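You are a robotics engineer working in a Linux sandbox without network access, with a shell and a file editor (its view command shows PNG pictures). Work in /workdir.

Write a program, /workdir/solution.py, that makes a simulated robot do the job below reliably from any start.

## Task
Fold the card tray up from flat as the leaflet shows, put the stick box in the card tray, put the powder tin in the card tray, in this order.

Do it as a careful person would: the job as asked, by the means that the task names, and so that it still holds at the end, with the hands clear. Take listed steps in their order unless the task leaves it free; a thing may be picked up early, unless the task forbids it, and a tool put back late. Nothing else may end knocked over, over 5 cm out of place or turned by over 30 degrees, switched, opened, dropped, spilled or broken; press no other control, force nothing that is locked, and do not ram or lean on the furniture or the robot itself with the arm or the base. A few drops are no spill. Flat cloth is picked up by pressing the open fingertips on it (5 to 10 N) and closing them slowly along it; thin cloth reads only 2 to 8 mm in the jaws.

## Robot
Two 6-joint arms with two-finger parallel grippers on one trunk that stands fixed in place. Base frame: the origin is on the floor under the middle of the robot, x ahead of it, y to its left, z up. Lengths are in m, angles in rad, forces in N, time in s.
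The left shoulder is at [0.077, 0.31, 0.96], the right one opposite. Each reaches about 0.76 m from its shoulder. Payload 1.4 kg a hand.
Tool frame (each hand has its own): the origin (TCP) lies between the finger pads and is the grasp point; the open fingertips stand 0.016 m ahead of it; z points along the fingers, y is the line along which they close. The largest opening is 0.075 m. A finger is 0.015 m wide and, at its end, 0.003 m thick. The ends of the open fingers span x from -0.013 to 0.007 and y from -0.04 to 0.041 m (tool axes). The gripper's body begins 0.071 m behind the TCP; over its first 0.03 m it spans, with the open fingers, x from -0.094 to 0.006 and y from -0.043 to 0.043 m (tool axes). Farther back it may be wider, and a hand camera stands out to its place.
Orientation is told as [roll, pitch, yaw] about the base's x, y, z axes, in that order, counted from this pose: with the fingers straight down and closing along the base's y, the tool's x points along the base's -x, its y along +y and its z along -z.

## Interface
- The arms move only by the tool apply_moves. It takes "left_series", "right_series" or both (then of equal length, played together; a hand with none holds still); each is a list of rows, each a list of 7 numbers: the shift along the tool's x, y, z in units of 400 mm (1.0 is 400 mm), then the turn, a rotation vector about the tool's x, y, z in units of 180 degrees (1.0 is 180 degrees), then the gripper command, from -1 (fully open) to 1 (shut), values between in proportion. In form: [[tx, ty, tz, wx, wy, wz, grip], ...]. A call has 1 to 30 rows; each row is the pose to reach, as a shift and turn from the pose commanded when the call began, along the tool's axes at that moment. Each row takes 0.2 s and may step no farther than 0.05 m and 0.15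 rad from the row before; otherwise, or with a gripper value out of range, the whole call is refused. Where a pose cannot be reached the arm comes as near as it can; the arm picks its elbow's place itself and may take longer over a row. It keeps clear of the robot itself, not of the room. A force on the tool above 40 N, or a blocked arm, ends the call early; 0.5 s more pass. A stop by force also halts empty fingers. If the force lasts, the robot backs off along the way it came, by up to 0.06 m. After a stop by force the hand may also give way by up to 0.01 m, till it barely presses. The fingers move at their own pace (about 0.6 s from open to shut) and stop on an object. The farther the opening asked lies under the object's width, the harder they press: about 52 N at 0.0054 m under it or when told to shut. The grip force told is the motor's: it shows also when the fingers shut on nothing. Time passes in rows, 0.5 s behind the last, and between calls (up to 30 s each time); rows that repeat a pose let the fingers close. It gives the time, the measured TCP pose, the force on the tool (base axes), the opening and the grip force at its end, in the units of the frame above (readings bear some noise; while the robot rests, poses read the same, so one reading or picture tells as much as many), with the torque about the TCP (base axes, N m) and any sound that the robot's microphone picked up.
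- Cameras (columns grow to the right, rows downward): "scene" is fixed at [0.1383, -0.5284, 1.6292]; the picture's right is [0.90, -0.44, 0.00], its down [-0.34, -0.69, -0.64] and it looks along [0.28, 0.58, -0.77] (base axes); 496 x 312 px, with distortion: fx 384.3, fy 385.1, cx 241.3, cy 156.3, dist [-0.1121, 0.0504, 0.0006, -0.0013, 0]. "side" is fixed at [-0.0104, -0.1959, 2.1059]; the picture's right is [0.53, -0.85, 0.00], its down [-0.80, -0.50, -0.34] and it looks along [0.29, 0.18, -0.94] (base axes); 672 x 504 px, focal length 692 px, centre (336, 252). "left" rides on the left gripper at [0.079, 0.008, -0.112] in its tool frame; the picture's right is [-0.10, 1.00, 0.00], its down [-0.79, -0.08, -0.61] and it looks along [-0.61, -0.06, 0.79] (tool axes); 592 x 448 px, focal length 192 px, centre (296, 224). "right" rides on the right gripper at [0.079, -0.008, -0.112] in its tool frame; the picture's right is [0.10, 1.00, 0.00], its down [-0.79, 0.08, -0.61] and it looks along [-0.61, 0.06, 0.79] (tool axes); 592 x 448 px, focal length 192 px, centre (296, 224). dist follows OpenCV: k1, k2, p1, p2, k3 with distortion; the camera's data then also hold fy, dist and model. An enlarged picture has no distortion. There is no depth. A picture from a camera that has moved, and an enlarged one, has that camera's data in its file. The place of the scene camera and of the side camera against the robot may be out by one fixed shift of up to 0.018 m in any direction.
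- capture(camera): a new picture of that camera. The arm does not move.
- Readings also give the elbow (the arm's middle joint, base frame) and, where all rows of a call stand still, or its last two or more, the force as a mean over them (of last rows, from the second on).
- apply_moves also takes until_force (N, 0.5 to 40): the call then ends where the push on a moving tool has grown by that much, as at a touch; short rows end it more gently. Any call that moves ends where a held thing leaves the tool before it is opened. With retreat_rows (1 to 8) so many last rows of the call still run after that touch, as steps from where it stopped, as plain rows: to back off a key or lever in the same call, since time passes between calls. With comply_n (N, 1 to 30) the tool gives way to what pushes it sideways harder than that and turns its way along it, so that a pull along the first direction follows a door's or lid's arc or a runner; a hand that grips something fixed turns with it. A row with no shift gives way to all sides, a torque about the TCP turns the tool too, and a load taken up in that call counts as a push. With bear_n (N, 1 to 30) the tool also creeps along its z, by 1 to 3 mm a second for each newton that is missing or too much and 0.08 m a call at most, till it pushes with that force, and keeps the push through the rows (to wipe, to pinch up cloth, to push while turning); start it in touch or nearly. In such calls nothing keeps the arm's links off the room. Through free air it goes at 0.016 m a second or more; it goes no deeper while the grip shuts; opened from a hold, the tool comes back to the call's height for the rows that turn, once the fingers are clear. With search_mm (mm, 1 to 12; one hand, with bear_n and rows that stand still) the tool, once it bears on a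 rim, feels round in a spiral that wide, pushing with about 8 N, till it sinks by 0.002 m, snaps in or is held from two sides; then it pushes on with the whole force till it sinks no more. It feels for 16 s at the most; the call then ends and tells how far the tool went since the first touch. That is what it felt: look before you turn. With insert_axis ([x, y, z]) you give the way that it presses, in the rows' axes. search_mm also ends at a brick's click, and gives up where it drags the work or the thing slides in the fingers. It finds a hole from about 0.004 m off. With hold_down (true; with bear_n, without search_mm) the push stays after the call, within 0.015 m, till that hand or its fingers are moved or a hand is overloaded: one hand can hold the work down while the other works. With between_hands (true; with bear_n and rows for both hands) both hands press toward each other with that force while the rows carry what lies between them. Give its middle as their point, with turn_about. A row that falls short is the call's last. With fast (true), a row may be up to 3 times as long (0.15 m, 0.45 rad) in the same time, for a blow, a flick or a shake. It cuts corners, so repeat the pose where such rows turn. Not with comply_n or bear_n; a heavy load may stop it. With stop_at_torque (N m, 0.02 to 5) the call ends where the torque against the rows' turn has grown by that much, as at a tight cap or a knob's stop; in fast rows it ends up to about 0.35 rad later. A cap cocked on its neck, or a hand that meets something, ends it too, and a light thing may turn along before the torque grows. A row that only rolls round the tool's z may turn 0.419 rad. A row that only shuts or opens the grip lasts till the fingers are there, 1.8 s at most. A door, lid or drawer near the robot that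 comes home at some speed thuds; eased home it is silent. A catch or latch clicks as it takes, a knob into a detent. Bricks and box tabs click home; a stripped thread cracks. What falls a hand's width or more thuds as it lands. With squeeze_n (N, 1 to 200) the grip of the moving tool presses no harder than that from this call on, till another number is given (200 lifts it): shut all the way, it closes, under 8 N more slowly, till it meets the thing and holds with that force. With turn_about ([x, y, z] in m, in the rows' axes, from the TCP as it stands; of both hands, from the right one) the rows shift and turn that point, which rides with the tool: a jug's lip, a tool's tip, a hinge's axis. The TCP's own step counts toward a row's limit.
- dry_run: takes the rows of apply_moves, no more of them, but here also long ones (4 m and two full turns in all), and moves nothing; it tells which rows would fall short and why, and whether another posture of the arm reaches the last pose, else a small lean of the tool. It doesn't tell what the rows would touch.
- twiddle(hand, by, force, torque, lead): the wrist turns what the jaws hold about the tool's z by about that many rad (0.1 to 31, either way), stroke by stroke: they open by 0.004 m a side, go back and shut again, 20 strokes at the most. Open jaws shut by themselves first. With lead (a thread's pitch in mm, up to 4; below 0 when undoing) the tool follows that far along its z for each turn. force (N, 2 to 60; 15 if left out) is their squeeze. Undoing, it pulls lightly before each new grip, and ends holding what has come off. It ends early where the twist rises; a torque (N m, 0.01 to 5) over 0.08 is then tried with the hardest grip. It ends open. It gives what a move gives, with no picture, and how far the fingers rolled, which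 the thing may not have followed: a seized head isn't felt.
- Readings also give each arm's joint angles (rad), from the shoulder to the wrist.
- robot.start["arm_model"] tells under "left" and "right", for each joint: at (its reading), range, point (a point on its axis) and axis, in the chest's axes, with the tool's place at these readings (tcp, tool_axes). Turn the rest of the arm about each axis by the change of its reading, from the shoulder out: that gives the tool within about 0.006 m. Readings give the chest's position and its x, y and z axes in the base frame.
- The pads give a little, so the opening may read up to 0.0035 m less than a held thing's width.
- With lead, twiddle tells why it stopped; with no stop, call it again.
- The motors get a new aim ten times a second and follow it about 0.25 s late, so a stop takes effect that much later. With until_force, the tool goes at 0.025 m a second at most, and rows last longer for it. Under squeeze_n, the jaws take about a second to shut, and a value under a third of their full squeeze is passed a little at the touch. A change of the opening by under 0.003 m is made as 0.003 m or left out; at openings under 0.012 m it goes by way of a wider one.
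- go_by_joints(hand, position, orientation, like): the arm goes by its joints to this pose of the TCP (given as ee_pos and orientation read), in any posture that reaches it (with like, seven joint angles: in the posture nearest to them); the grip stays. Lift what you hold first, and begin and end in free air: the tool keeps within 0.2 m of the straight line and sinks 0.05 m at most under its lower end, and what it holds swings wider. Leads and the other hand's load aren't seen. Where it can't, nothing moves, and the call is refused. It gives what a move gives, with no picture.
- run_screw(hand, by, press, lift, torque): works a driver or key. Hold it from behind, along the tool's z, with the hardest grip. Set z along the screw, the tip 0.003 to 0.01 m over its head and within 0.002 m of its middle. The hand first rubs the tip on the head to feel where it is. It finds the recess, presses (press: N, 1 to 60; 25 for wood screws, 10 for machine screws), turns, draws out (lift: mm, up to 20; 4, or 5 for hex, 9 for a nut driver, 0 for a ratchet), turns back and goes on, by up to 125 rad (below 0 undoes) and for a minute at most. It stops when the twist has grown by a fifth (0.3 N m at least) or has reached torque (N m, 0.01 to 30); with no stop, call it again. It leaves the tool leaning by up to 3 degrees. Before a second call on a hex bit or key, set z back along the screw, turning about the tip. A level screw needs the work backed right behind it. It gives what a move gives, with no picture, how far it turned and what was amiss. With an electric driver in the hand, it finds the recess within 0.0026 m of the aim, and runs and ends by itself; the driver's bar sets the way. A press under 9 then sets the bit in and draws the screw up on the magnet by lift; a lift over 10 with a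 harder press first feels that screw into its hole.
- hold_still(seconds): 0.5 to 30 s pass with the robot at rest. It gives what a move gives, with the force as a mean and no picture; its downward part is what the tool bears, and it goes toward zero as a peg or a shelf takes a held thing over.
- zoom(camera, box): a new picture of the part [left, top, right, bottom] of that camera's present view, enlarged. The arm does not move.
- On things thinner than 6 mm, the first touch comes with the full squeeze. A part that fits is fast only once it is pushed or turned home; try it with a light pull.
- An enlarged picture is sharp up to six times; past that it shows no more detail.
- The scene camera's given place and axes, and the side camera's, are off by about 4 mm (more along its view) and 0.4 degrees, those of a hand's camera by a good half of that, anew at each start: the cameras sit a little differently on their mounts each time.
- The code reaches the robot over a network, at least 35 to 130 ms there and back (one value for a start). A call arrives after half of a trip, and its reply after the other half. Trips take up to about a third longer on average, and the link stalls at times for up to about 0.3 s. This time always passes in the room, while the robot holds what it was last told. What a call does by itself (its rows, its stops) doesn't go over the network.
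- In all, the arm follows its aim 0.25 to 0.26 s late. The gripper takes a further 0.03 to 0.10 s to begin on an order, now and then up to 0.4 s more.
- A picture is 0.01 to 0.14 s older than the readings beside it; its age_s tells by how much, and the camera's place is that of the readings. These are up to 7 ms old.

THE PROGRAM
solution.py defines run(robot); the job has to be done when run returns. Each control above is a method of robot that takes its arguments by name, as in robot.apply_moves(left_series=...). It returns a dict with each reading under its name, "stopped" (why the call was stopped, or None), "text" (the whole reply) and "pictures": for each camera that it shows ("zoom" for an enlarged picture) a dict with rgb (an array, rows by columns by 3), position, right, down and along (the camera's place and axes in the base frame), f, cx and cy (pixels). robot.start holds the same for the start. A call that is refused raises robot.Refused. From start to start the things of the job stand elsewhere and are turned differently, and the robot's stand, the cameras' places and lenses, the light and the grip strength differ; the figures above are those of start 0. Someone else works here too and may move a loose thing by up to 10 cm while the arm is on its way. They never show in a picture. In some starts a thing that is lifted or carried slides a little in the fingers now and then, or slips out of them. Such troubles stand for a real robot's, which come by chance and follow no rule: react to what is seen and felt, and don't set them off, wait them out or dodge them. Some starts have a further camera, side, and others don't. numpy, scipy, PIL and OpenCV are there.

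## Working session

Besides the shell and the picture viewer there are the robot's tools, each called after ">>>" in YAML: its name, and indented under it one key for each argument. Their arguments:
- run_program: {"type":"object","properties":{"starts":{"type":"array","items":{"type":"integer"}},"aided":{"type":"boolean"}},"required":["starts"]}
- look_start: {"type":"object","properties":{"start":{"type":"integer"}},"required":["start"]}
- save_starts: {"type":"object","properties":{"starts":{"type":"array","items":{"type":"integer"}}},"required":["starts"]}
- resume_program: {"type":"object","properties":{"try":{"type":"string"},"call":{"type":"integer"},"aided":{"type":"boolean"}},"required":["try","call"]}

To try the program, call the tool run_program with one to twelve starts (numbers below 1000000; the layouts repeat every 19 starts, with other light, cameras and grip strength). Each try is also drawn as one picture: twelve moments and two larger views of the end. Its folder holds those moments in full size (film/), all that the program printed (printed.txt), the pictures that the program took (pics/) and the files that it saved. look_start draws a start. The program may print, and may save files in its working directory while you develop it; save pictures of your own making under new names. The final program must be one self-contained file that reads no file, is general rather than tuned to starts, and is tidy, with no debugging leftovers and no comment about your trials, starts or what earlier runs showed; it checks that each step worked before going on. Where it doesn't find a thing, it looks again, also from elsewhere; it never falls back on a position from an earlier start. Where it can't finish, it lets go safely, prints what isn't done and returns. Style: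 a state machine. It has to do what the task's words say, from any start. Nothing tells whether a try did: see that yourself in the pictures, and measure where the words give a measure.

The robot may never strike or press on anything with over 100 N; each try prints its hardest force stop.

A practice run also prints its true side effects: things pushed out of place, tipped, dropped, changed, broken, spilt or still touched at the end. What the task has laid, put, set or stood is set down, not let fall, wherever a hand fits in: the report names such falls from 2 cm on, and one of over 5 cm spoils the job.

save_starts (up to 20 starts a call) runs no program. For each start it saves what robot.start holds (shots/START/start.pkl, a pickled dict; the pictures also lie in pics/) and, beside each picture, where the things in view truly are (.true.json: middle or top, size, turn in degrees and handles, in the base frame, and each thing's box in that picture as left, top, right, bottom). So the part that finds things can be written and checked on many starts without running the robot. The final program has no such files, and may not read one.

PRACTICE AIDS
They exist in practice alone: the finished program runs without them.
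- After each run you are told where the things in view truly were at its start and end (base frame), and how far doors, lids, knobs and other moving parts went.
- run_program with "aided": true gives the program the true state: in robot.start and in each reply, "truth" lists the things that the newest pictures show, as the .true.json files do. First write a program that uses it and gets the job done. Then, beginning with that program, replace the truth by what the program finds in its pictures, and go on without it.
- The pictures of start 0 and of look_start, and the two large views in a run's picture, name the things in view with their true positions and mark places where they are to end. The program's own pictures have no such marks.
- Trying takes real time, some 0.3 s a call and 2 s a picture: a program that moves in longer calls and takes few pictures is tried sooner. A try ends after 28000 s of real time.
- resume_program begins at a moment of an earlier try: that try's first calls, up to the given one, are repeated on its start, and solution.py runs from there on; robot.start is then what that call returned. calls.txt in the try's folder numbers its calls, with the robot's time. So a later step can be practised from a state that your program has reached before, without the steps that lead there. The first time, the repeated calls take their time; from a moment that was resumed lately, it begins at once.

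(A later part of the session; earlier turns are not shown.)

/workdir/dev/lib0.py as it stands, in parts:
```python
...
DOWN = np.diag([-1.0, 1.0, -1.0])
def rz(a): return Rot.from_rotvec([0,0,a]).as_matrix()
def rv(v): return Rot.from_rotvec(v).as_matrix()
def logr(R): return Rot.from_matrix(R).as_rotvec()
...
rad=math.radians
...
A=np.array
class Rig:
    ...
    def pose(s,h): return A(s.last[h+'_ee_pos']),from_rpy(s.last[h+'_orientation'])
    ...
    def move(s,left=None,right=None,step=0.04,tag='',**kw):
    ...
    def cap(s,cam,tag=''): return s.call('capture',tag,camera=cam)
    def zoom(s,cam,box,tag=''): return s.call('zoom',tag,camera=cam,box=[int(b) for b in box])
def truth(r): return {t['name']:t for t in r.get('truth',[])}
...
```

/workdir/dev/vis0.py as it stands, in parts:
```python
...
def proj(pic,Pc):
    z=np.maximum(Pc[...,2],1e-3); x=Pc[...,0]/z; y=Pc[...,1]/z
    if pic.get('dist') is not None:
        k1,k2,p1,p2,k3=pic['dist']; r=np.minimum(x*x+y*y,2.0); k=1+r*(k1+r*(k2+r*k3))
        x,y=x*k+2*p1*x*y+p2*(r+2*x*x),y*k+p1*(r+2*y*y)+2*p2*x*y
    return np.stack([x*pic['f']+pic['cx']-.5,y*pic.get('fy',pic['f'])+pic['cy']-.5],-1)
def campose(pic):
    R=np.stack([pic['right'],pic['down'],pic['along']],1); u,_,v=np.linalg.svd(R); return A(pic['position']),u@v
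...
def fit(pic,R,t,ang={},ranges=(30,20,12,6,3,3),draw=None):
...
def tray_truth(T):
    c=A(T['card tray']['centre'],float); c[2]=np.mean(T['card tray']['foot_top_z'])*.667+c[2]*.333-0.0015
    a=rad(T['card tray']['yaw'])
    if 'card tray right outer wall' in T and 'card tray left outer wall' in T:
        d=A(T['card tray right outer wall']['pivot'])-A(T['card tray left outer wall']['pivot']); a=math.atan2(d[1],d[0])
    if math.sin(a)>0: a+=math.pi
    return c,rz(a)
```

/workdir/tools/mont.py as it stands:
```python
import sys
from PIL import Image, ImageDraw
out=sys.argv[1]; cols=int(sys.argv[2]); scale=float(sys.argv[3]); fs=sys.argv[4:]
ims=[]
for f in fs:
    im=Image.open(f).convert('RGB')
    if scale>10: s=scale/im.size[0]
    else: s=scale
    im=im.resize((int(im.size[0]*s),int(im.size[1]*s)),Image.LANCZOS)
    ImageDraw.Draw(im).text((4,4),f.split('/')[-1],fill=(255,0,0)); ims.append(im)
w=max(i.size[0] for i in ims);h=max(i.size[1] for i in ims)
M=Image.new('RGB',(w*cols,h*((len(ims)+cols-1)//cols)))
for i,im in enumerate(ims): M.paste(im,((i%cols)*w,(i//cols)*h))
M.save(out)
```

View /tmp/m.png

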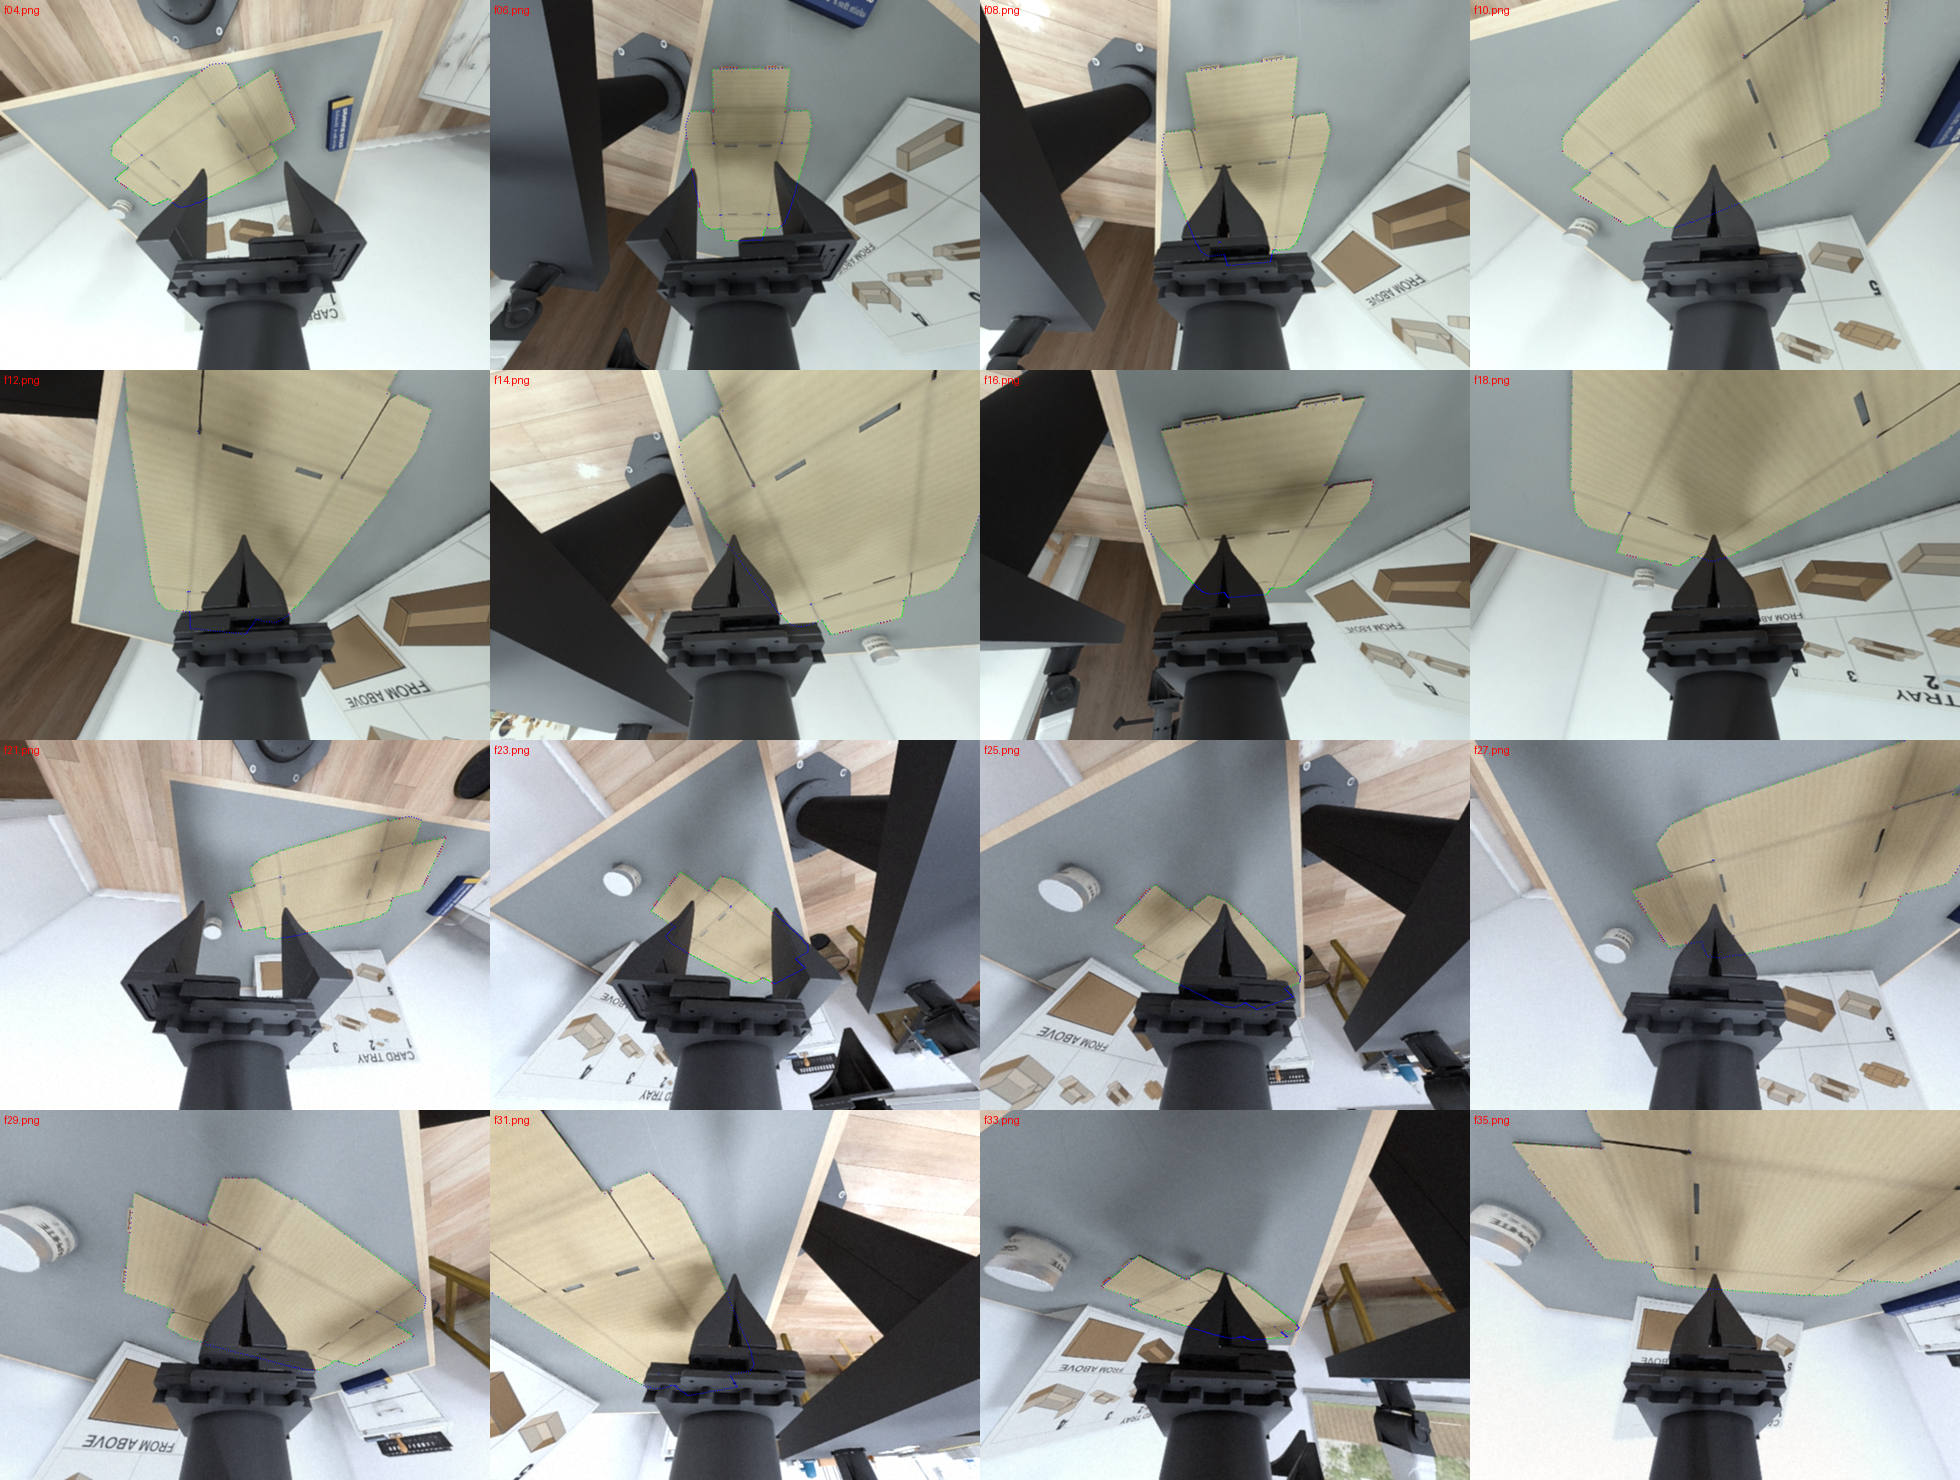

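```bash
cd /workdir; cat > dev/lib1.py <<'E'
def ori(web,lu=0,lv=0):
    """tool orientation in tray frame; web: direction of the web (deg from +u); lu, lv: body leans toward +u / +v (deg)"""
    return rv([-rad(lv),rad(lu),0])@rz(rad(web))@DOWN
class Exp(Rig):
    def __init__(s,robot,state=None):
        super().__init__(robot,state); s.T={}; s.upd(robot.start); s.frame()
        s.err={h:(np.zeros(3),np.eye(3)) for h in s.cmd}
        if state:
            s.err=pickle.load(open(f'/workdir/runs/{state[0]}/err.pkl','rb'))
    def save(s): super().save(); pickle.dump(s.err,open('err.pkl','wb'))
    def upd(s,r): s.T.update(truth(r))
    def frame(s): s.c,s.Rt=tray_truth(s.T)
    def call(s,*a,**k):
        r=super().call(*a,**k); s.upd(r)
        for key in r:
            if 'sound' in key or 'heard' in key: print('SOUND',s.n,r[key])
        return r
    def ang(s):
        a={}; fl=-1 if s.T['card tray']['yaw']>0 else 1
        for n,t in s.T.items():
            if 'now' not in t: continue
            w=n.split()[2:]; su=fl*(1 if 'right' in w else -1); sv=fl*(1 if 'back' in w else -1)
            k=('ear',su,sv) if 'ear' in w else ('outer',su) if 'outer' in w else ('inner',su) if 'inner' in w else ('top',su) if 'top' in w else ('wall',sv)
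            a[k]=rad(t['now'])
        return a
    def W(s,h,p,R,g=None,pt=(0,0,16)):
        dp,E=s.err[h]; Rb=E.T@s.Rt@R
        tip=s.c+s.Rt@(A(p)/1000-R@(A(pt)/1000-[0,0,.016]))-dp
        return (tip-Rb@[0,0,.016],Rb,g)
    def look(s,h,tag='',cal=True,pt=(0,0,16)):
        pic=s.cap(h,tag)['pictures'][h]; p,Rh=s.pose(h); pc,Rc=campose(pic); c,Rt=tray_truth(s.T)
        tip=p+Rh@[0,0,.016]; dp,E=s.err[h]; Rc1=E@Rc; pc1=tip+dp+E@(pc-tip)
        try: R,t,n,res=fit(pic,Rc1.T@Rt,Rc1.T@(c-pc1),s.ang(),ranges=(30,20,12,6,3,3) if not dp.any() else (12,6,3,3),draw=f'fit{s.n:03d}.png')
        except Exception as e: print('fit failed',e); return
        Rc2=Rt@R.T; pc2=c-Rc2@t; E=Rc2@Rc.T; tip2=pc2+E@(tip-pc)
        print(s.n,'look',tag,h[0],n,'%.2f'%res,'pt',np.round(Rt.T@(tip2+E@Rh@(A(pt)/1000-[0,0,.016])-c)*1000,1),'err',np.round((tip2-tip)*1000,1),np.round(np.degrees(logr(E)),1))
        if cal: s.err[h]=(tip2-tip,E)
    def st(s,h,tag='',pt=(0,0,16)):
        p,R=s.pose(h); dp,E=s.err[h]; q=A(pt)/1000-[0,0,.016]
        f=lambda p,R: np.round(s.Rt.T@(p+R@[0,0,.016]+dp+E@R@q-s.c)*1000,1)
        print(s.n,tag,h[0],'cmd',f(*s.cmd[h][:2]),'is',f(p,R),'F',np.round(s.Rt.T@A(s.last[h+'_force']),1),'w %.1f'%(1000*s.last[h+'_grip_width']),s.angs())
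    def angs(s):
        a=s.ang(); d=lambda *k:'%.0f'%math.degrees(a[k]) if k in a else '?'
        c,Rt=tray_truth(s.T)
        return '| W %s %s'%(d('wall',-1),d('wall',1))+''.join(' %s e %s %s o %s %s %s'%('LR'[su>0],d('ear',su,-1),d('ear',su,1),d('outer',su),d('top',su),d('inner',su)) for su in (-1,1))+' | %s %.1f t%s'%(np.round(s.Rt.T@(c-s.c)*1000).astype(int),math.degrees(logr(s.Rt.T@Rt)[2]),s.T['card tray']['tilt'])
    def zoomat(s,cam,p,half=70):
        pic=s.pics[cam]; pc,Rc=campose(pic); x=proj(pic,Rc.T@(s.c+s.Rt@A(p)/1000-pc)); H,W=pic['rgb'].shape[:2]
        x=np.clip(x,[half,half*.75],[W-half,H-half*.75])
        s.zoom(cam,[x[0]-half,x[1]-half*.75,x[0]+half,x[1]+half*.75])
def run(robot):
    g=Exp(robot,STATE)
    g.pics=pickle.load(open(f'/workdir/shots/{START}/start.pkl','rb'))['pictures']
    try: exp(g)
    finally: g.save()
E
cat > dev/e2.py <<'E'
STATE=None; START=16
def exp(g):
    L,R='left','right'
    OL=ori(0,0,-15); OR=ori(110)
    g.move(left=[g.W(L,(-130,-60,150),OL,1)],right=[g.W(R,(130,0,150),OR,1)])
    g.move(left=[g.W(L,(-70,-140,20),OL,1)],right=[g.W(R,(85,0,20),OR,1)],step=.02)
    g.look(L); g.look(R); g.st(L); g.st(R)
    for z in (10,3,-2,-7,-12,-17):
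        g.move(right=[g.W(R,(85,0,z),OR,1)]); g.st(R)
    g.look(R,cal=False)
    pt=(0,3,16)
    for z in (8,2,-3,-6):
        g.move(left=[g.W(L,(-70,-135,z),OL,1,pt)]); g.st(L,'',pt)
    g.look(L,'',False,pt)
    for v in (-128,-123,-118,-113):
        g.move(left=[g.W(L,(-70,v,-4),OL,1,pt)]); g.st(L,'',pt)
    g.look(L,'',False,pt); g.zoomat('side',(-70,-110,20))
    for a in (5,10,20,30,45,60,75,90,105,120):
        r=48-a*.1
        g.move(left=[g.W(L,(-70,-66.4-r*math.cos(rad(a)),r*math.sin(rad(a))),OL,1,pt)],step=.005); g.st(L,a,pt)
        if a in (20,60): g.look(L,'',False,pt); g.zoomat('side',(-70,-110,20))
    g.move(left=[g.W(L,(-70,-140,40),OL,1,pt)],step=.01); g.st(L,a,pt)
    g.call('hold_still',seconds=10); g.st(L)
    g.cap('side')
E
cat > tools/mk.sh <<'E'
#!/bin/bash
cd /workdir; cat dev/lib0.py dev/vis0.py dev/lib1.py dev/$1.py > solution.py; python3 -m py_compile solution.py
E
chmod +x tools/mk.sh; tools/mk.sh e2
```

```text
(no output)
```

>>> run_program:
  starts: [16]
  aided: true

```text
start 16: the program ran to its end; ended at 41 s after 39 calls; force stops 0; side effects: card tray is still touched; picture: runs/004_start16/film.png
truly, at the start (base frame, m): card tray middle [0.376, 0.059, 0.743], turned -70.0 degrees; stick box middle [0.294, 0.352, 0.753], turned 146.0 degrees; card tray inside top [0.379, 0.06, 0.745], turned -70.0 degrees; powder tin middle [0.504, -0.207, 0.764], turned -92.0 degrees; card tray left outer wall middle [0.329, 0.189, 0.743], turned to 0.0 degrees (shut 90.0, open 0.0); card tray left wall top middle [0.319, 0.219, 0.743], turned to 0.0 degrees (shut 90.0, open 0.0); card tray left inner wall middle [0.308, 0.249, 0.743], turned to 0.0 degrees (shut 90.0, open 0.0); card tray left back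 ear middle [0.419, 0.217, 0.743], turned to 0.0 degrees (shut 90.0, open 0.0); card tray left front ear middle [0.242, 0.154, 0.743], turned to 0.0 degrees (shut 90.0, open 0.0); card tray back wall middle [0.466, 0.091, 0.743], turned to 0.0 degrees (shut 90.0, open 0.0); card tray front wall middle [0.285, 0.027, 0.743], turned to 0.0 degrees (shut 90.0, open 0.0); leaflet middle [0.62, 0.127, 0.874], turned -80.0 degrees; card tray right outer wall middle [0.422, -0.071, 0.743], turned to 0.0 degrees (shut 90.0, open 0.0); card tray right back ear middle [0.51, -0.036, 0.743], turned to 0.0 degrees (shut 90.0, open 0.0); card tray right front ear middle [0.332, -0.1, 0.743], turned to 0.0 degrees (shut 90.0, open 0.0); card tray right wall top middle [0.433, -0.101, 0.743], turned to 0.0 degrees (shut 90.0, open 0.0)
truly, at the end (base frame, m): card tray middle [0.377, 0.059, 0.743], turned -71.0 degrees; stick box middle [0.294, 0.352, 0.753], turned 146.0 degrees; card tray inside top [0.381, 0.061, 0.745], turned -71.0 degrees; powder tin middle [0.504, -0.207, 0.764], turned -92.0 degrees; card tray right outer wall middle [0.422, -0.071, 0.743], turned to 0.0 degrees (shut 90.0, open 0.0); card tray right wall top middle [0.432, -0.101, 0.743], turned to -0.0 degrees (shut 90.0, open 0.0); card tray front wall middle [0.286, 0.028, 0.743], turned to -0.0 degrees (shut 90.0, open 0.0); card tray left front ear middle [0.244, 0.156, 0.743], turned to 0.0 degrees (shut 90.0, open 0.0); card tray right back ear middle [0.51, -0.037, 0.743], turned to 0.0 degrees (shut 90.0, open 0.0); card tray right front ear middle [0.332, -0.099, 0.743], turned to 0.0 degrees (shut 90.0, open 0.0); card tray right inner wall middle [0.443, -0.131, 0.743], turned to -0.0 degrees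 (shut 90.0, open 0.0); card tray back wall middle [0.467, 0.091, 0.743], turned to 0.0 degrees (shut 90.0, open 0.0); card tray left outer wall middle [0.332, 0.189, 0.743], turned to -0.0 degrees (shut 90.0, open 0.0); card tray left wall top middle [0.321, 0.22, 0.743], turned to 0.0 degrees (shut 90.0, open 0.0); card tray left inner wall middle [0.311, 0.25, 0.743], turned to -0.0 degrees (shut 90.0, open 0.0); card tray left back ear middle [0.422, 0.217, 0.743], turned to 0.0 degrees (shut 90.0, open 0.0)
truly, parts that move: card tray left outer wall turns from 90 (shut) to 0 (open) degrees: 0 at the start, 0 to 0 on the way, -0 at the end; card tray left wall top turns from 90 (shut) to 0 (open) degrees: 0 at the start, 0 to 0 on the way, 0 at the end; card tray left inner wall turns from 90 (shut) to 0 (open) degrees: 0 at the start, 0 to 0 on the way, -0 at the end; card tray left back ear turns from 90 (shut) to 0 (open) degrees: 0 at the start, 0 to 0 on the way, 0 at the end; card tray left front ear turns from 90 (shut) to 0 (open) degrees: 0 at the start, 0 to 0 on the way, 0 at the end; card tray back wall turns from 90 (shut) to 0 (open) degrees: 0 at the start, 0 to 0 on the way, 0 at the end; card tray front wall turns from 90 (shut) to 0 (open) degrees: 0 at the start, 0 to 0 on the way, -0 at the end; card tray right outer wall turns from 90 (shut) to 0 (open) degrees: 0 at the start, 0 to 0 on the way, 0 at the end
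4.3  8. ] w 0.0 | W 0 0 L e -0 -0 o -0 0 0 R e 0 0 o 0 -0 -0 | [0 0 0] 0.0 t0
18  l cmd [ -70. -123.   -4.] is [ -71.5 -136.3    2.2] F [-3.2 -6.2  8.6] w 0.0 | W 0 -0 L e -0 -0 o -0 0 0 R e 0 0 o 0 -0 -0 | [0 0 0] 0.0 t0
19  l cmd [ -70. -118.   -4.] is [ -71.9 -136.     2.2] F [-1.4 -7.1 10.6] w 0.0 | W -0 -0 L e -0 -0 o -0 0 0 R e 0 0 o 0 -0 -0 | [0 0 0] 0.0 t0
20  l cmd [ -70. -113.   -4.] is [ -71.9 -135.8    2.1] F [-1.2 -9.  11. ] w 0.0 | W -0 -0 L e -0 -0 o -0 0 0 R e 0 0 o 0 -0 -0 | [0 0 0] 0.0 t0
21 look  l 73 0.08 pt [ -71.1 -138.4    1. ] err [-5.5 -3.4 -1.3] [-1.1 -0.6 -0.4]
23 5 l cmd [ -70.  -113.7    4.1] is [ -73.8 -122.2    3.8] F [ 0.2 -2.   0.6] w 0.0 | W 0 0 L e 0 0 o 0 0 0 R e 0 0 o 0 -0 -0 | [0 1 0] -0.6 t0
24 10 l cmd [ -70.  -112.7    8.2] is [ -73.8 -121.9    4. ] F [ 0.6 -2.3 -1.1] w 0.0 | W 0 0 L e 0 0 o 0 0 0 R e 0 0 o 0 -0 -0 | [0 1 0] -0.6 t0
25 20 l cmd [ -70.  -109.6   15.7] is [ -74.  -115.6    8.7] F [ 1.   0.1 -2.9] w 0.0 | W -0 0 L e 0 0 o 0 0 0 R e 0 0 o 0 -0 -0 | [0 1 0] -0.6 t0
26 look  l 77 0.12 pt [ -70.8 -119.     8.1] err [-4.2 -4.5 -0.7] [-1.1 -0.6 -0.1]
28 30 l cmd [ -70.  -105.4   22.5] is [ -73.  -111.3   15.9] F [-3.7 -1.7 -1.8] w 0.0 | W -0 0 L e 0 0 o -0 0 -0 R e 0 0 o 0 -0 -0 | [0 1 0] -0.6 t0
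29 45 l cmd [-70.  -97.2  30.8] is [ -72.3 -103.1   23.8] F [ 2.1 -0.9 -3.5] w 0.0 | W -0 0 L e 0 0 o -0 0 -0 R e 0 0 o 0 -0 -0 | [0 1 0] -0.6 t0
30 60 l cmd [-70.  -87.4  36.4] is [-72.7 -92.6  29.2] F [-0.3 -1.7 -1.6] w 0.0 | W -0 0 L e 0 0 o -0 0 -0 R e 0 0 o 0 -0 -0 | [0 1 0] -0.6 t0
31 look  l 110 0.11 pt [-68.7 -96.3  29.4] err [-4.2 -5.6  0. ] [-1.  -0.5 -0.1]
33 75 l cmd [-70.  -76.9  39.1] is [-72.3 -82.   32.2] F [ 3.4 -0.4 -2.4] w 0.0 | W -0 0 L e 0 0 o -0 0 -0 R e 0 0 o 0 -0 -0 | [0 1 0] -0.6 t0
34 90 l cmd [-70.  -66.4  39. ] is [-72.4 -70.6  34.4] F [-1.  -0.3 -0.1] w 0.0 | W -0 0 L e 0 0 o -0 0 -0 R e 0 0 o 0 -0 -0 | [0 1 0] -0.6 t0
35 105 l cmd [-70.  -56.7  36.2] is [-73.6 -61.1  35.3] F [-3.6 -1.2  0.5] w 0.0 | W -0 0 L e 0 0 o -0 0 -0 R e 0 0 o 0 -0 -0 | [0 1 0] -0.6 t0
36 120 l cmd [-70.  -48.4  31.2] is [-73.  -52.9  32. ] F [-4.  -2.3  1.5] w 0.0 | W -0 0 L e 0 0 o -0 0 -0 R e 0 0 o 0 -0 -0 | [0 1 0] -0.6 t0
37 120 l cmd [ -70. -140.   40.] is [ -67.  -140.2   35.7] F [ 4.  1. -2.] w 0.0 | W -0 0 L e 0 0 o -0 0 -0 R e 0 0 o 0 -0 -0 | [0 1 0] -0.6 t0
38  l cmd [ -70.  -142.9   39.2] is [ -66.8 -143.1   34.9] F [ 3.8  0.3 -1.5] w 0.0 | W -0 0 L e 0 0 o -0 0 -0 R e 0 0 o 0 -0 -0 | [0 1 0] -0.6 t0
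```

```bash
cd /workdir; cat $(ls -d runs/* | tail -1)/printed.txt | sed 's/ L e 0 0 o 0 0 0 R e 0 0 o 0 0 0//'
```

```text
3 look  l 98 0.13 pt [ -74.9 -144.    20.8] err [-3.4 -1.8 -0.2] [-1.1 -0.5 -0.1]
4 look  r 172 0.11 pt [92.1  2.2 29.8] err [ 1.1 -7.   1.8] [ 1.6  0.9 -0.5]
4  l cmd [ -69.5 -143.8   19.8] is [ -74.9 -144.    20.8] F [-3.   0.6  2.9] w 0.0 | W 0 0 | [0 0 0] 0.0 t0
4  r cmd [91.9 -1.3 21.8] is [92.1  2.2 29.8] F [ 0.1 -0.3  1.3] w 0.0 | W 0 0 | [0 0 0] 0.0 t0
5  r cmd [85.  0. 10.] is [86.7 -3.8 13.3] F [ 4.5 -9.4  1.1] w 0.0 | W 0 0 | [0 0 0] 0.0 t0
6  r cmd [85.  0.  3.] is [85.8 -0.7  9.4] F [ 3.3 -6.5  0.7] w 0.0 | W 0 0 | [0 0 0] 0.0 t0
7  r cmd [85.  0. -2.] is [85.1 -0.2  6.6] F [ 1.1 -3.4  1.9] w 0.0 | W 0 0 L e 0 0 o 0 0 0 R e 0 0 o 0 -0 -0 | [0 0 0] 0.0 t0
8  r cmd [85.  0. -7.] is [85.1 -0.1  6.4] F [ 1.1 -3.7  4.6] w 0.0 | W 0 0 L e 0 0 o 0 0 0 R e 0 0 o 0 -0 -0 | [0 0 0] 0.0 t0
9  r cmd [ 85.   0. -12.] is [84.9 -0.2  6.1] F [ 1.9 -4.   6.8] w 0.0 | W 0 0 L e -0 0 o -0 -0 -0 R e 0 0 o 0 -0 -0 | [0 0 0] 0.0 t0
10  r cmd [ 85.   0. -17.] is [85.5 -0.4  5.8] F [ 1.6 -2.9  7.5] w 0.0 | W 0 0 L e -0 0 o -0 -0 -0 R e 0 0 o 0 -0 -0 | [0 0 0] 0.0 t0
11 look  r 151 0.11 pt [85.7 -0.3  6.3] err [ 1.3 -7.2  2.3] [ 1.6  1.1 -0.6]
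12  l cmd [ -70. -135.    8.] is [ -72.8 -137.1    9.4] F [-6.5 -2.   1.8] w 0.0 | W 0 0 L e -0 -0 o -0 0 0 R e 0 0 o 0 -0 -0 | [0 0 0] 0.0 t0
13  l cmd [ -70. -135.    2.] is [ -72.4 -137.1    4.1] F [-0.6 -1.1  0.9] w 0.0 | W 0 0 L e -0 -0 o -0 0 0 R e 0 0 o 0 -0 -0 | [0 0 0] 0.0 t0
14  l cmd [ -70. -135.   -3.] is [ -71.7 -137.2    2.5] F [-2.6 -1.2  6. ] w 0.0 | W 0 0 L e -0 -0 o -0 0 0 R e 0 0 o 0 -0 -0 | [0 0 0] 0.0 t0
15  l cmd [ -70. -135.   -6.] is [ -71.7 -137.2    2.4] F [-4.1 -1.4  7.6] w 0.0 | W 0 0 L e -0 -0 o -0 0 0 R e 0 0 o 0 -0 -0 | [0 0 0] 0.0 t0
16 look  l 84 0.13 pt [ -69.4 -138.8    1.3] err [-4.1 -4.5 -1.3] [-1.  -0.8 -0.2]
17  l cmd [ -70. -128.   -4.] is [ -71.6 -136.6    2.3] F [-3.1 -4.3  8. ] w 0.0 | W 0 0 L e -0 -0 o -0 0 0 R e 0 0 o 0 -0 -0 | [0 0 0] 0.0 t0
18  l cmd [ -70. -123.   -4.] is [ -71.5 -136.3    2.2] F [-3.2 -6.2  8.6] w 0.0 | W 0 -0 L e -0 -0 o -0 0 0 R e 0 0 o 0 -0 -0 | [0 0 0] 0.0 t0
19  l cmd [ -70. -118.   -4.] is [ -71.9 -136.     2.2] F [-1.4 -7.1 10.6] w 0.0 | W -0 -0 L e -0 -0 o -0 0 0 R e 0 0 o 0 -0 -0 | [0 0 0] 0.0 t0
20  l cmd [ -70. -113.   -4.] is [ -71.9 -135.8    2.1] F [-1.2 -9.  11. ] w 0.0 | W -0 -0 L e -0 -0 o -0 0 0 R e 0 0 o 0 -0 -0 | [0 0 0] 0.0 t0
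21 look  l 73 0.08 pt [ -71.1 -138.4    1. ] err [-5.5 -3.4 -1.3] [-1.1 -0.6 -0.4]
23 5 l cmd [ -70.  -113.7    4.1] is [ -73.8 -122.2    3.8] F [ 0.2 -2.   0.6] w 0.0 | W 0 0 L e 0 0 o 0 0 0 R e 0 0 o 0 -0 -0 | [0 1 0] -0.6 t0
24 10 l cmd [ -70.  -112.7    8.2] is [ -73.8 -121.9    4. ] F [ 0.6 -2.3 -1.1] w 0.0 | W 0 0 L e 0 0 o 0 0 0 R e 0 0 o 0 -0 -0 | [0 1 0] -0.6 t0
25 20 l cmd [ -70.  -109.6   15.7] is [ -74.  -115.6    8.7] F [ 1.   0.1 -2.9] w 0.0 | W -0 0 L e 0 0 o 0 0 0 R e 0 0 o 0 -0 -0 | [0 1 0] -0.6 t0
26 look  l 77 0.12 pt [ -70.8 -119.     8.1] err [-4.2 -4.5 -0.7] [-1.1 -0.6 -0.1]
28 30 l cmd [ -70.  -105.4   22.5] is [ -73.  -111.3   15.9] F [-3.7 -1.7 -1.8] w 0.0 | W -0 0 L e 0 0 o -0 0 -0 R e 0 0 o 0 -0 -0 | [0 1 0] -0.6 t0
29 45 l cmd [-70.  -97.2  30.8] is [ -72.3 -103.1   23.8] F [ 2.1 -0.9 -3.5] w 0.0 | W -0 0 L e 0 0 o -0 0 -0 R e 0 0 o 0 -0 -0 | [0 1 0] -0.6 t0
30 60 l cmd [-70.  -87.4  36.4] is [-72.7 -92.6  29.2] F [-0.3 -1.7 -1.6] w 0.0 | W -0 0 L e 0 0 o -0 0 -0 R e 0 0 o 0 -0 -0 | [0 1 0] -0.6 t0
31 look  l 110 0.11 pt [-68.7 -96.3  29.4] err [-4.2 -5.6  0. ] [-1.  -0.5 -0.1]
33 75 l cmd [-70.  -76.9  39.1] is [-72.3 -82.   32.2] F [ 3.4 -0.4 -2.4] w 0.0 | W -0 0 L e 0 0 o -0 0 -0 R e 0 0 o 0 -0 -0 | [0 1 0] -0.6 t0
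34 90 l cmd [-70.  -66.4  39. ] is [-72.4 -70.6  34.4] F [-1.  -0.3 -0.1] w 0.0 | W -0 0 L e 0 0 o -0 0 -0 R e 0 0 o 0 -0 -0 | [0 1 0] -0.6 t0
35 105 l cmd [-70.  -56.7  36.2] is [-73.6 -61.1  35.3] F [-3.6 -1.2  0.5] w 0.0 | W -0 0 L e 0 0 o -0 0 -0 R e 0 0 o 0 -0 -0 | [0 1 0] -0.6 t0
36 120 l cmd [-70.  -48.4  31.2] is [-73.  -52.9  32. ] F [-4.  -2.3  1.5] w 0.0 | W -0 0 L e 0 0 o -0 0 -0 R e 0 0 o 0 -0 -0 | [0 1 0] -0.6 t0
37 120 l cmd [ -70. -140.   40.] is [ -67.  -140.2   35.7] F [ 4.  1. -2.] w 0.0 | W -0 0 L e 0 0 o -0 0 -0 R e 0 0 o 0 -0 -0 | [0 1 0] -0.6 t0
38  l cmd [ -70.  -142.9   39.2] is [ -66.8 -143.1   34.9] F [ 3.8  0.3 -1.5] w 0.0 | W -0 0 L e 0 0 o -0 0 -0 R e 0 0 o 0 -0 -0 | [0 1 0] -0.6 t0
```

```bash
cd /workdir; cat > dev/e3.py <<'E'
STATE=None; START=16
def G(w): return 1-2*w/75
def exp(g):
    L,R='left','right'
    OL=ori(0,0,-2.5); u=-40
    g.move(left=[g.W(L,(-130,-60,150),OL,-1)])
    g.move(left=[g.W(L,(u,-93.5,25),OL,-1)],step=.02)
    g.look(L); g.st(L)
    for z in (10,-3,-10):
        g.move(left=[g.W(L,(u,-93.5,z),OL,-1)]); g.st(L)
    g.look(L,'outer',False,(0,-37.5,16)); g.st(L,'inner',(0,37.5,16)); g.zoomat('side',(u,-100,20))
    r=g.move(left=[g.W(L,(u,-93.5,-10),OL,1)]*5,squeeze_n=4); g.st(L); print(r['left_grip_force'])
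    w=g.last['left_grip_width']*1000
    g.look(L,'outer',False,(0,-w/2,16))
    for a in (0,3,6,10,15,20,25,30,35):
        w=g.last['left_grip_width']*1000; pt=(0,w/2,16)
        r=g.move(left=[g.W(L,(u,-57,-9),ori(0,0,a),1,pt)]*2,step=.002); g.st(L,a,pt);  print(r['left_grip_force'])
        if a in (6,20,35): g.look(L,'',False,pt); g.zoomat('side',(u,-100,20))
    g.move(left=[(None,None,-1)]*3); g.st(L)
    g.move(left=[g.W(L,(u,-80,90),OL,-1)]); g.st(L)
    g.call('hold_still',seconds=10); g.st(L)
E
tools/mk.sh e3
cat > tools/last.sh <<'E'
#!/bin/bash
cd /workdir; d=$(ls -d runs/* | tail -1); echo $d; sed 's/-0 /0 /g; s/ L e 0 0 o 0 0 0//; s/ R e 0 0 o 0 0 0//; s/  */ /g' $d/out.txt
n=$(ls $d/pics/*zoom.png 2>/dev/null| wc -l); python3 tools/mont.py /tmp/m.png 4 490 $(ls $d/pics/*zoom.png $d/fit*.png 2>/dev/null)
E
chmod +x tools/last.sh
python3 - <<'E'
s=open('/workdir/dev/lib1.py').read()
s=s.replace("def run(robot):\n","def print(*a):\n    open('out.txt','a').write(' '.join(str(x) for x in a)+'\\n')\ndef run(robot):\n")
open('/workdir/dev/lib1.py','w').write(s)
E
tools/mk.sh e3
```

```text
(no output)
```

>>> run_program:
  starts: [16]
  aided: true

```text
start 16: the program ran to its end; ended at 41 s after 28 calls; force stops 0; side effects: none; picture: runs/005_start16/film.png
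truly, at the start (base frame, m): card tray middle [0.376, 0.059, 0.743], turned -70.0 degrees; stick box middle [0.294, 0.352, 0.753], turned 146.0 degrees; card tray inside top [0.379, 0.06, 0.745], turned -70.0 degrees; powder tin middle [0.504, -0.207, 0.764], turned -92.0 degrees; card tray left outer wall middle [0.329, 0.189, 0.743], turned to 0.0 degrees (shut 90.0, open 0.0); card tray left wall top middle [0.319, 0.219, 0.743], turned to 0.0 degrees (shut 90.0, open 0.0); card tray left inner wall middle [0.308, 0.249, 0.743], turned to 0.0 degrees (shut 90.0, open 0.0); card tray left back ear middle [0.419, 0.217, 0.743], turned to 0.0 degrees (shut 90.0, open 0.0); card tray left front ear middle [0.242, 0.154, 0.743], turned to 0.0 degrees (shut 90.0, open 0.0); card tray back wall middle [0.466, 0.091, 0.743], turned to 0.0 degrees (shut 90.0, open 0.0); card tray front wall middle [0.285, 0.027, 0.743], turned to 0.0 degrees (shut 90.0, open 0.0); leaflet middle [0.62, 0.127, 0.874], turned -80.0 degrees; card tray right outer wall middle [0.422, -0.071, 0.743], turned to 0.0 degrees (shut 90.0, open 0.0); card tray right back ear middle [0.51, -0.036, 0.743], turned to 0.0 degrees (shut 90.0, open 0.0); card tray right front ear middle [0.332, -0.1, 0.743], turned to 0.0 degrees (shut 90.0, open 0.0); card tray right wall top middle [0.433, -0.101, 0.743], turned to 0.0 degrees (shut 90.0, open 0.0)
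truly, at the end (base frame, m): card tray middle [0.395, 0.068, 0.743], turned -72.0 degrees; stick box middle [0.294, 0.352, 0.753], turned 146.0 degrees; card tray inside top [0.399, 0.07, 0.745], turned -72.0 degrees; powder tin middle [0.504, -0.207, 0.764], turned -92.0 degrees; card tray front wall middle [0.304, 0.039, 0.743], turned to 0.0 degrees (shut 90.0, open 0.0); card tray left front ear middle [0.263, 0.167, 0.743], turned to 0.1 degrees (shut 90.0, open 0.0); card tray left outer wall middle [0.352, 0.199, 0.743], turned to 0.0 degrees (shut 90.0, open 0.0); card tray left wall top middle [0.342, 0.23, 0.743], turned to 0.0 degrees (shut 90.0, open 0.0); card tray right front ear middle [0.348, -0.089, 0.743], turned to 0.2 degrees (shut 90.0, open 0.0); card tray left inner wall middle [0.332, 0.26, 0.743], turned to 0.0 degrees (shut 90.0, open 0.0); card tray back wall middle [0.486, 0.098, 0.743], turned to -0.0 degrees (shut 90.0, open 0.0); card tray right outer wall middle [0.438, -0.062, 0.743], turned to 0.0 degrees (shut 90.0, open 0.0); card tray left back ear middle [0.442, 0.226, 0.743], turned to 0.0 degrees (shut 90.0, open 0.0); card tray right wall top middle [0.448, -0.093, 0.743], turned to 0.0 degrees (shut 90.0, open 0.0); card tray right back ear middle [0.527, -0.03, 0.743], turned to 0.0 degrees (shut 90.0, open 0.0); card tray right inner wall middle [0.458, -0.123, 0.743], turned to 0.0 degrees (shut 90.0, open 0.0)
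truly, parts that move: card tray left outer wall turns from 90 (shut) to 0 (open) degrees: 0 at the start, 0 to 0 on the way, 0 at the end; card tray left wall top turns from 90 (shut) to 0 (open) degrees: 0 at the start, 0 to 0 on the way, 0 at the end; card tray left inner wall turns from 90 (shut) to 0 (open) degrees: 0 at the start, 0 to 0 on the way, 0 at the end; card tray left back ear turns from 90 (shut) to 0 (open) degrees: 0 at the start, 0 to 0 on the way, 0 at the end; card tray left front ear turns from 90 (shut) to 0 (open) degrees: 0 at the start, 0 to 0.1 on the way, 0.1 at the end; card tray back wall turns from 90 (shut) to 0 (open) degrees: 0 at the start, 0 to 0 on the way, -0 at the end; card tray front wall turns from 90 (shut) to 0 (open) degrees: 0 at the start, 0 to 0.3 on the way, 0 at the end; card tray right outer wall turns from 90 (shut) to 0 (open) degrees: 0 at the start, 0 to 0.1 on the way, 0 at the end
```

```bash
cd /workdir; tools/last.sh
```

```text
runs/005_start16
3 look l 109 0.09 pt [-41.9 -99.8 27.7] err [-2. -3.1 0.4] [-1. -0.7 0.1]
3 l cmd [-37.8 -96.5 25.4] is [-41.9 -99.8 27.7] F [-6. -0.9 1. ] w 74.9 | W 0 0 | [0 0 0] 0.0 t0
4 l cmd [-40. -93.5 10. ] is [-42.2 -97. 12.7] F [-1.9 -1.1 1. ] w 74.9 | W 0 0 | [0 0 0] 0.0 t0
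5 l cmd [-40. -93.5 -3. ] is [-40. -96.5 3.2] F [-3.7 -0.6 5.6] w 74.9 | W 0 0 | [0 0 0] 0.0 t0
6 l cmd [-40. -93.5 -10. ] is [-39.9 -96.8 3. ] F [-3.5 -1.5 8.8] w 74.9 | W 0 0 | [0 0 0] 0.0 t0
7 look outer l 99 0.10 pt [ -40. -134.9 0. ] err [-2.6 -3.3 -0.9] [-0.9 -1.2 0. ]
7 inner l cmd [-40. -56. -8.4] is [-39.8 -59.3 4.3] F [-3.5 -1.5 8.8] w 74.9 | W 0 0 | [0 0 0] 0.0 t0
9 l cmd [-40. -93.5 -10. ] is [-39.1 -96.1 2.8] F [-1.1 -1.9 7.1] w 53.3 | W 0 0 | [1 2 0] 0.0 t0
5.5
10 look outer l 98 0.09 pt [ -39.2 -126.7 0.3] err [-3.9 -4.4 -0.8] [-1. -1.1 -0.1]
11 0 l cmd [-40. -57. -9.] is [-38.7 -62.5 4.1] F [-0. -3.1 6.6] w 39.5 | W 0 0 | [0 9 0] 0.0 t0
0.1
12 3 l cmd [-40. -57. -9.] is [-38.4 -60.7 3.5] F [ 1.2 -1.3 3.5] w 14.3 | W 0 0 | [1 8 0] -0.2 t0
0.1
13 6 l cmd [-40. -57. -9.] is [-37.9 -68.8 3.3] F [-3.1 -5.9 7.1] w 0.0 | W 0 0 | [0 7 0] 0.0 t0
6.8
14 look l 84 0.13 pt [-38. -77.8 2.6] err [-3.6 -4. -0.4] [-1.1 -1.2 -0.2]
16 10 l cmd [-40. -57. -9.] is [-38.8 -72. 4.4] F [-2.4 -4.6 7. ] w 0.0 | W 0 0 | [0 9 0] -0.2 t0
6.0
17 15 l cmd [-40. -57. -9.] is [-39.1 -70.9 4.9] F [-2.4 -4.8 5.5] w 0.0 | W 0 0 | [ 0 11 0] -0.2 t0
6.0
18 20 l cmd [-40. -57. -9.] is [-39. -70.9 5.6] F [-2.4 -4.2 4.8] w 0.0 | W 0 0 | [ 0 11 0] -0.2 t0
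6.7
19 look l 84 0.09 pt [-37.8 -83.6 4.1] err [-3.5 -4.1 -1.1] [-1. -1.4 0.1]
21 25 l cmd [-40. -57. -9.] is [-39.1 -71. 6. ] F [-2.2 -4.5 5.9] w 0.0 | W 0 0 | [ 0 11 0] -0.2 t0
6.8
22 30 l cmd [-40. -57. -9.] is [-39.5 -71.3 7. ] F [-3. -4.6 6.2] w 0.0 | W 0 0 | [ 0 11 0] -0.2 t0
6.3
23 35 l cmd [-40. -57. -9.] is [-39.5 -70.5 8. ] F [-3.1 -6.3 4.9] w 0.0 | W 0 0 | [ 0 12 0] -0.2 t0
6.4
24 look l 62 0.12 pt [-37.8 -82.8 5.3] err [-2.1 -4.4 -2.2] [-1.1 -1.7 0.3]
26 l cmd [-40. -57. -9.] is [-38.5 -92.5 33.8] F [4.1 0.4 4.8] w 74.1 | W 0 0 | [-1 14 0] -0.5 t0
27 l cmd [-40. -80. 90.] is [-38.9 -75.8 87.5] F [ 2.7 0.8 -0.2] w 74.6 | W 0 0 | [-2 21 0] -1.3 t0
28 l cmd [-40. -80. 90.] is [-38.8 -76.2 87.4] F [ 3. 2.4 -0.6] w 74.6 | W 0 0 | [-2 21 0] -1.3 t0
```

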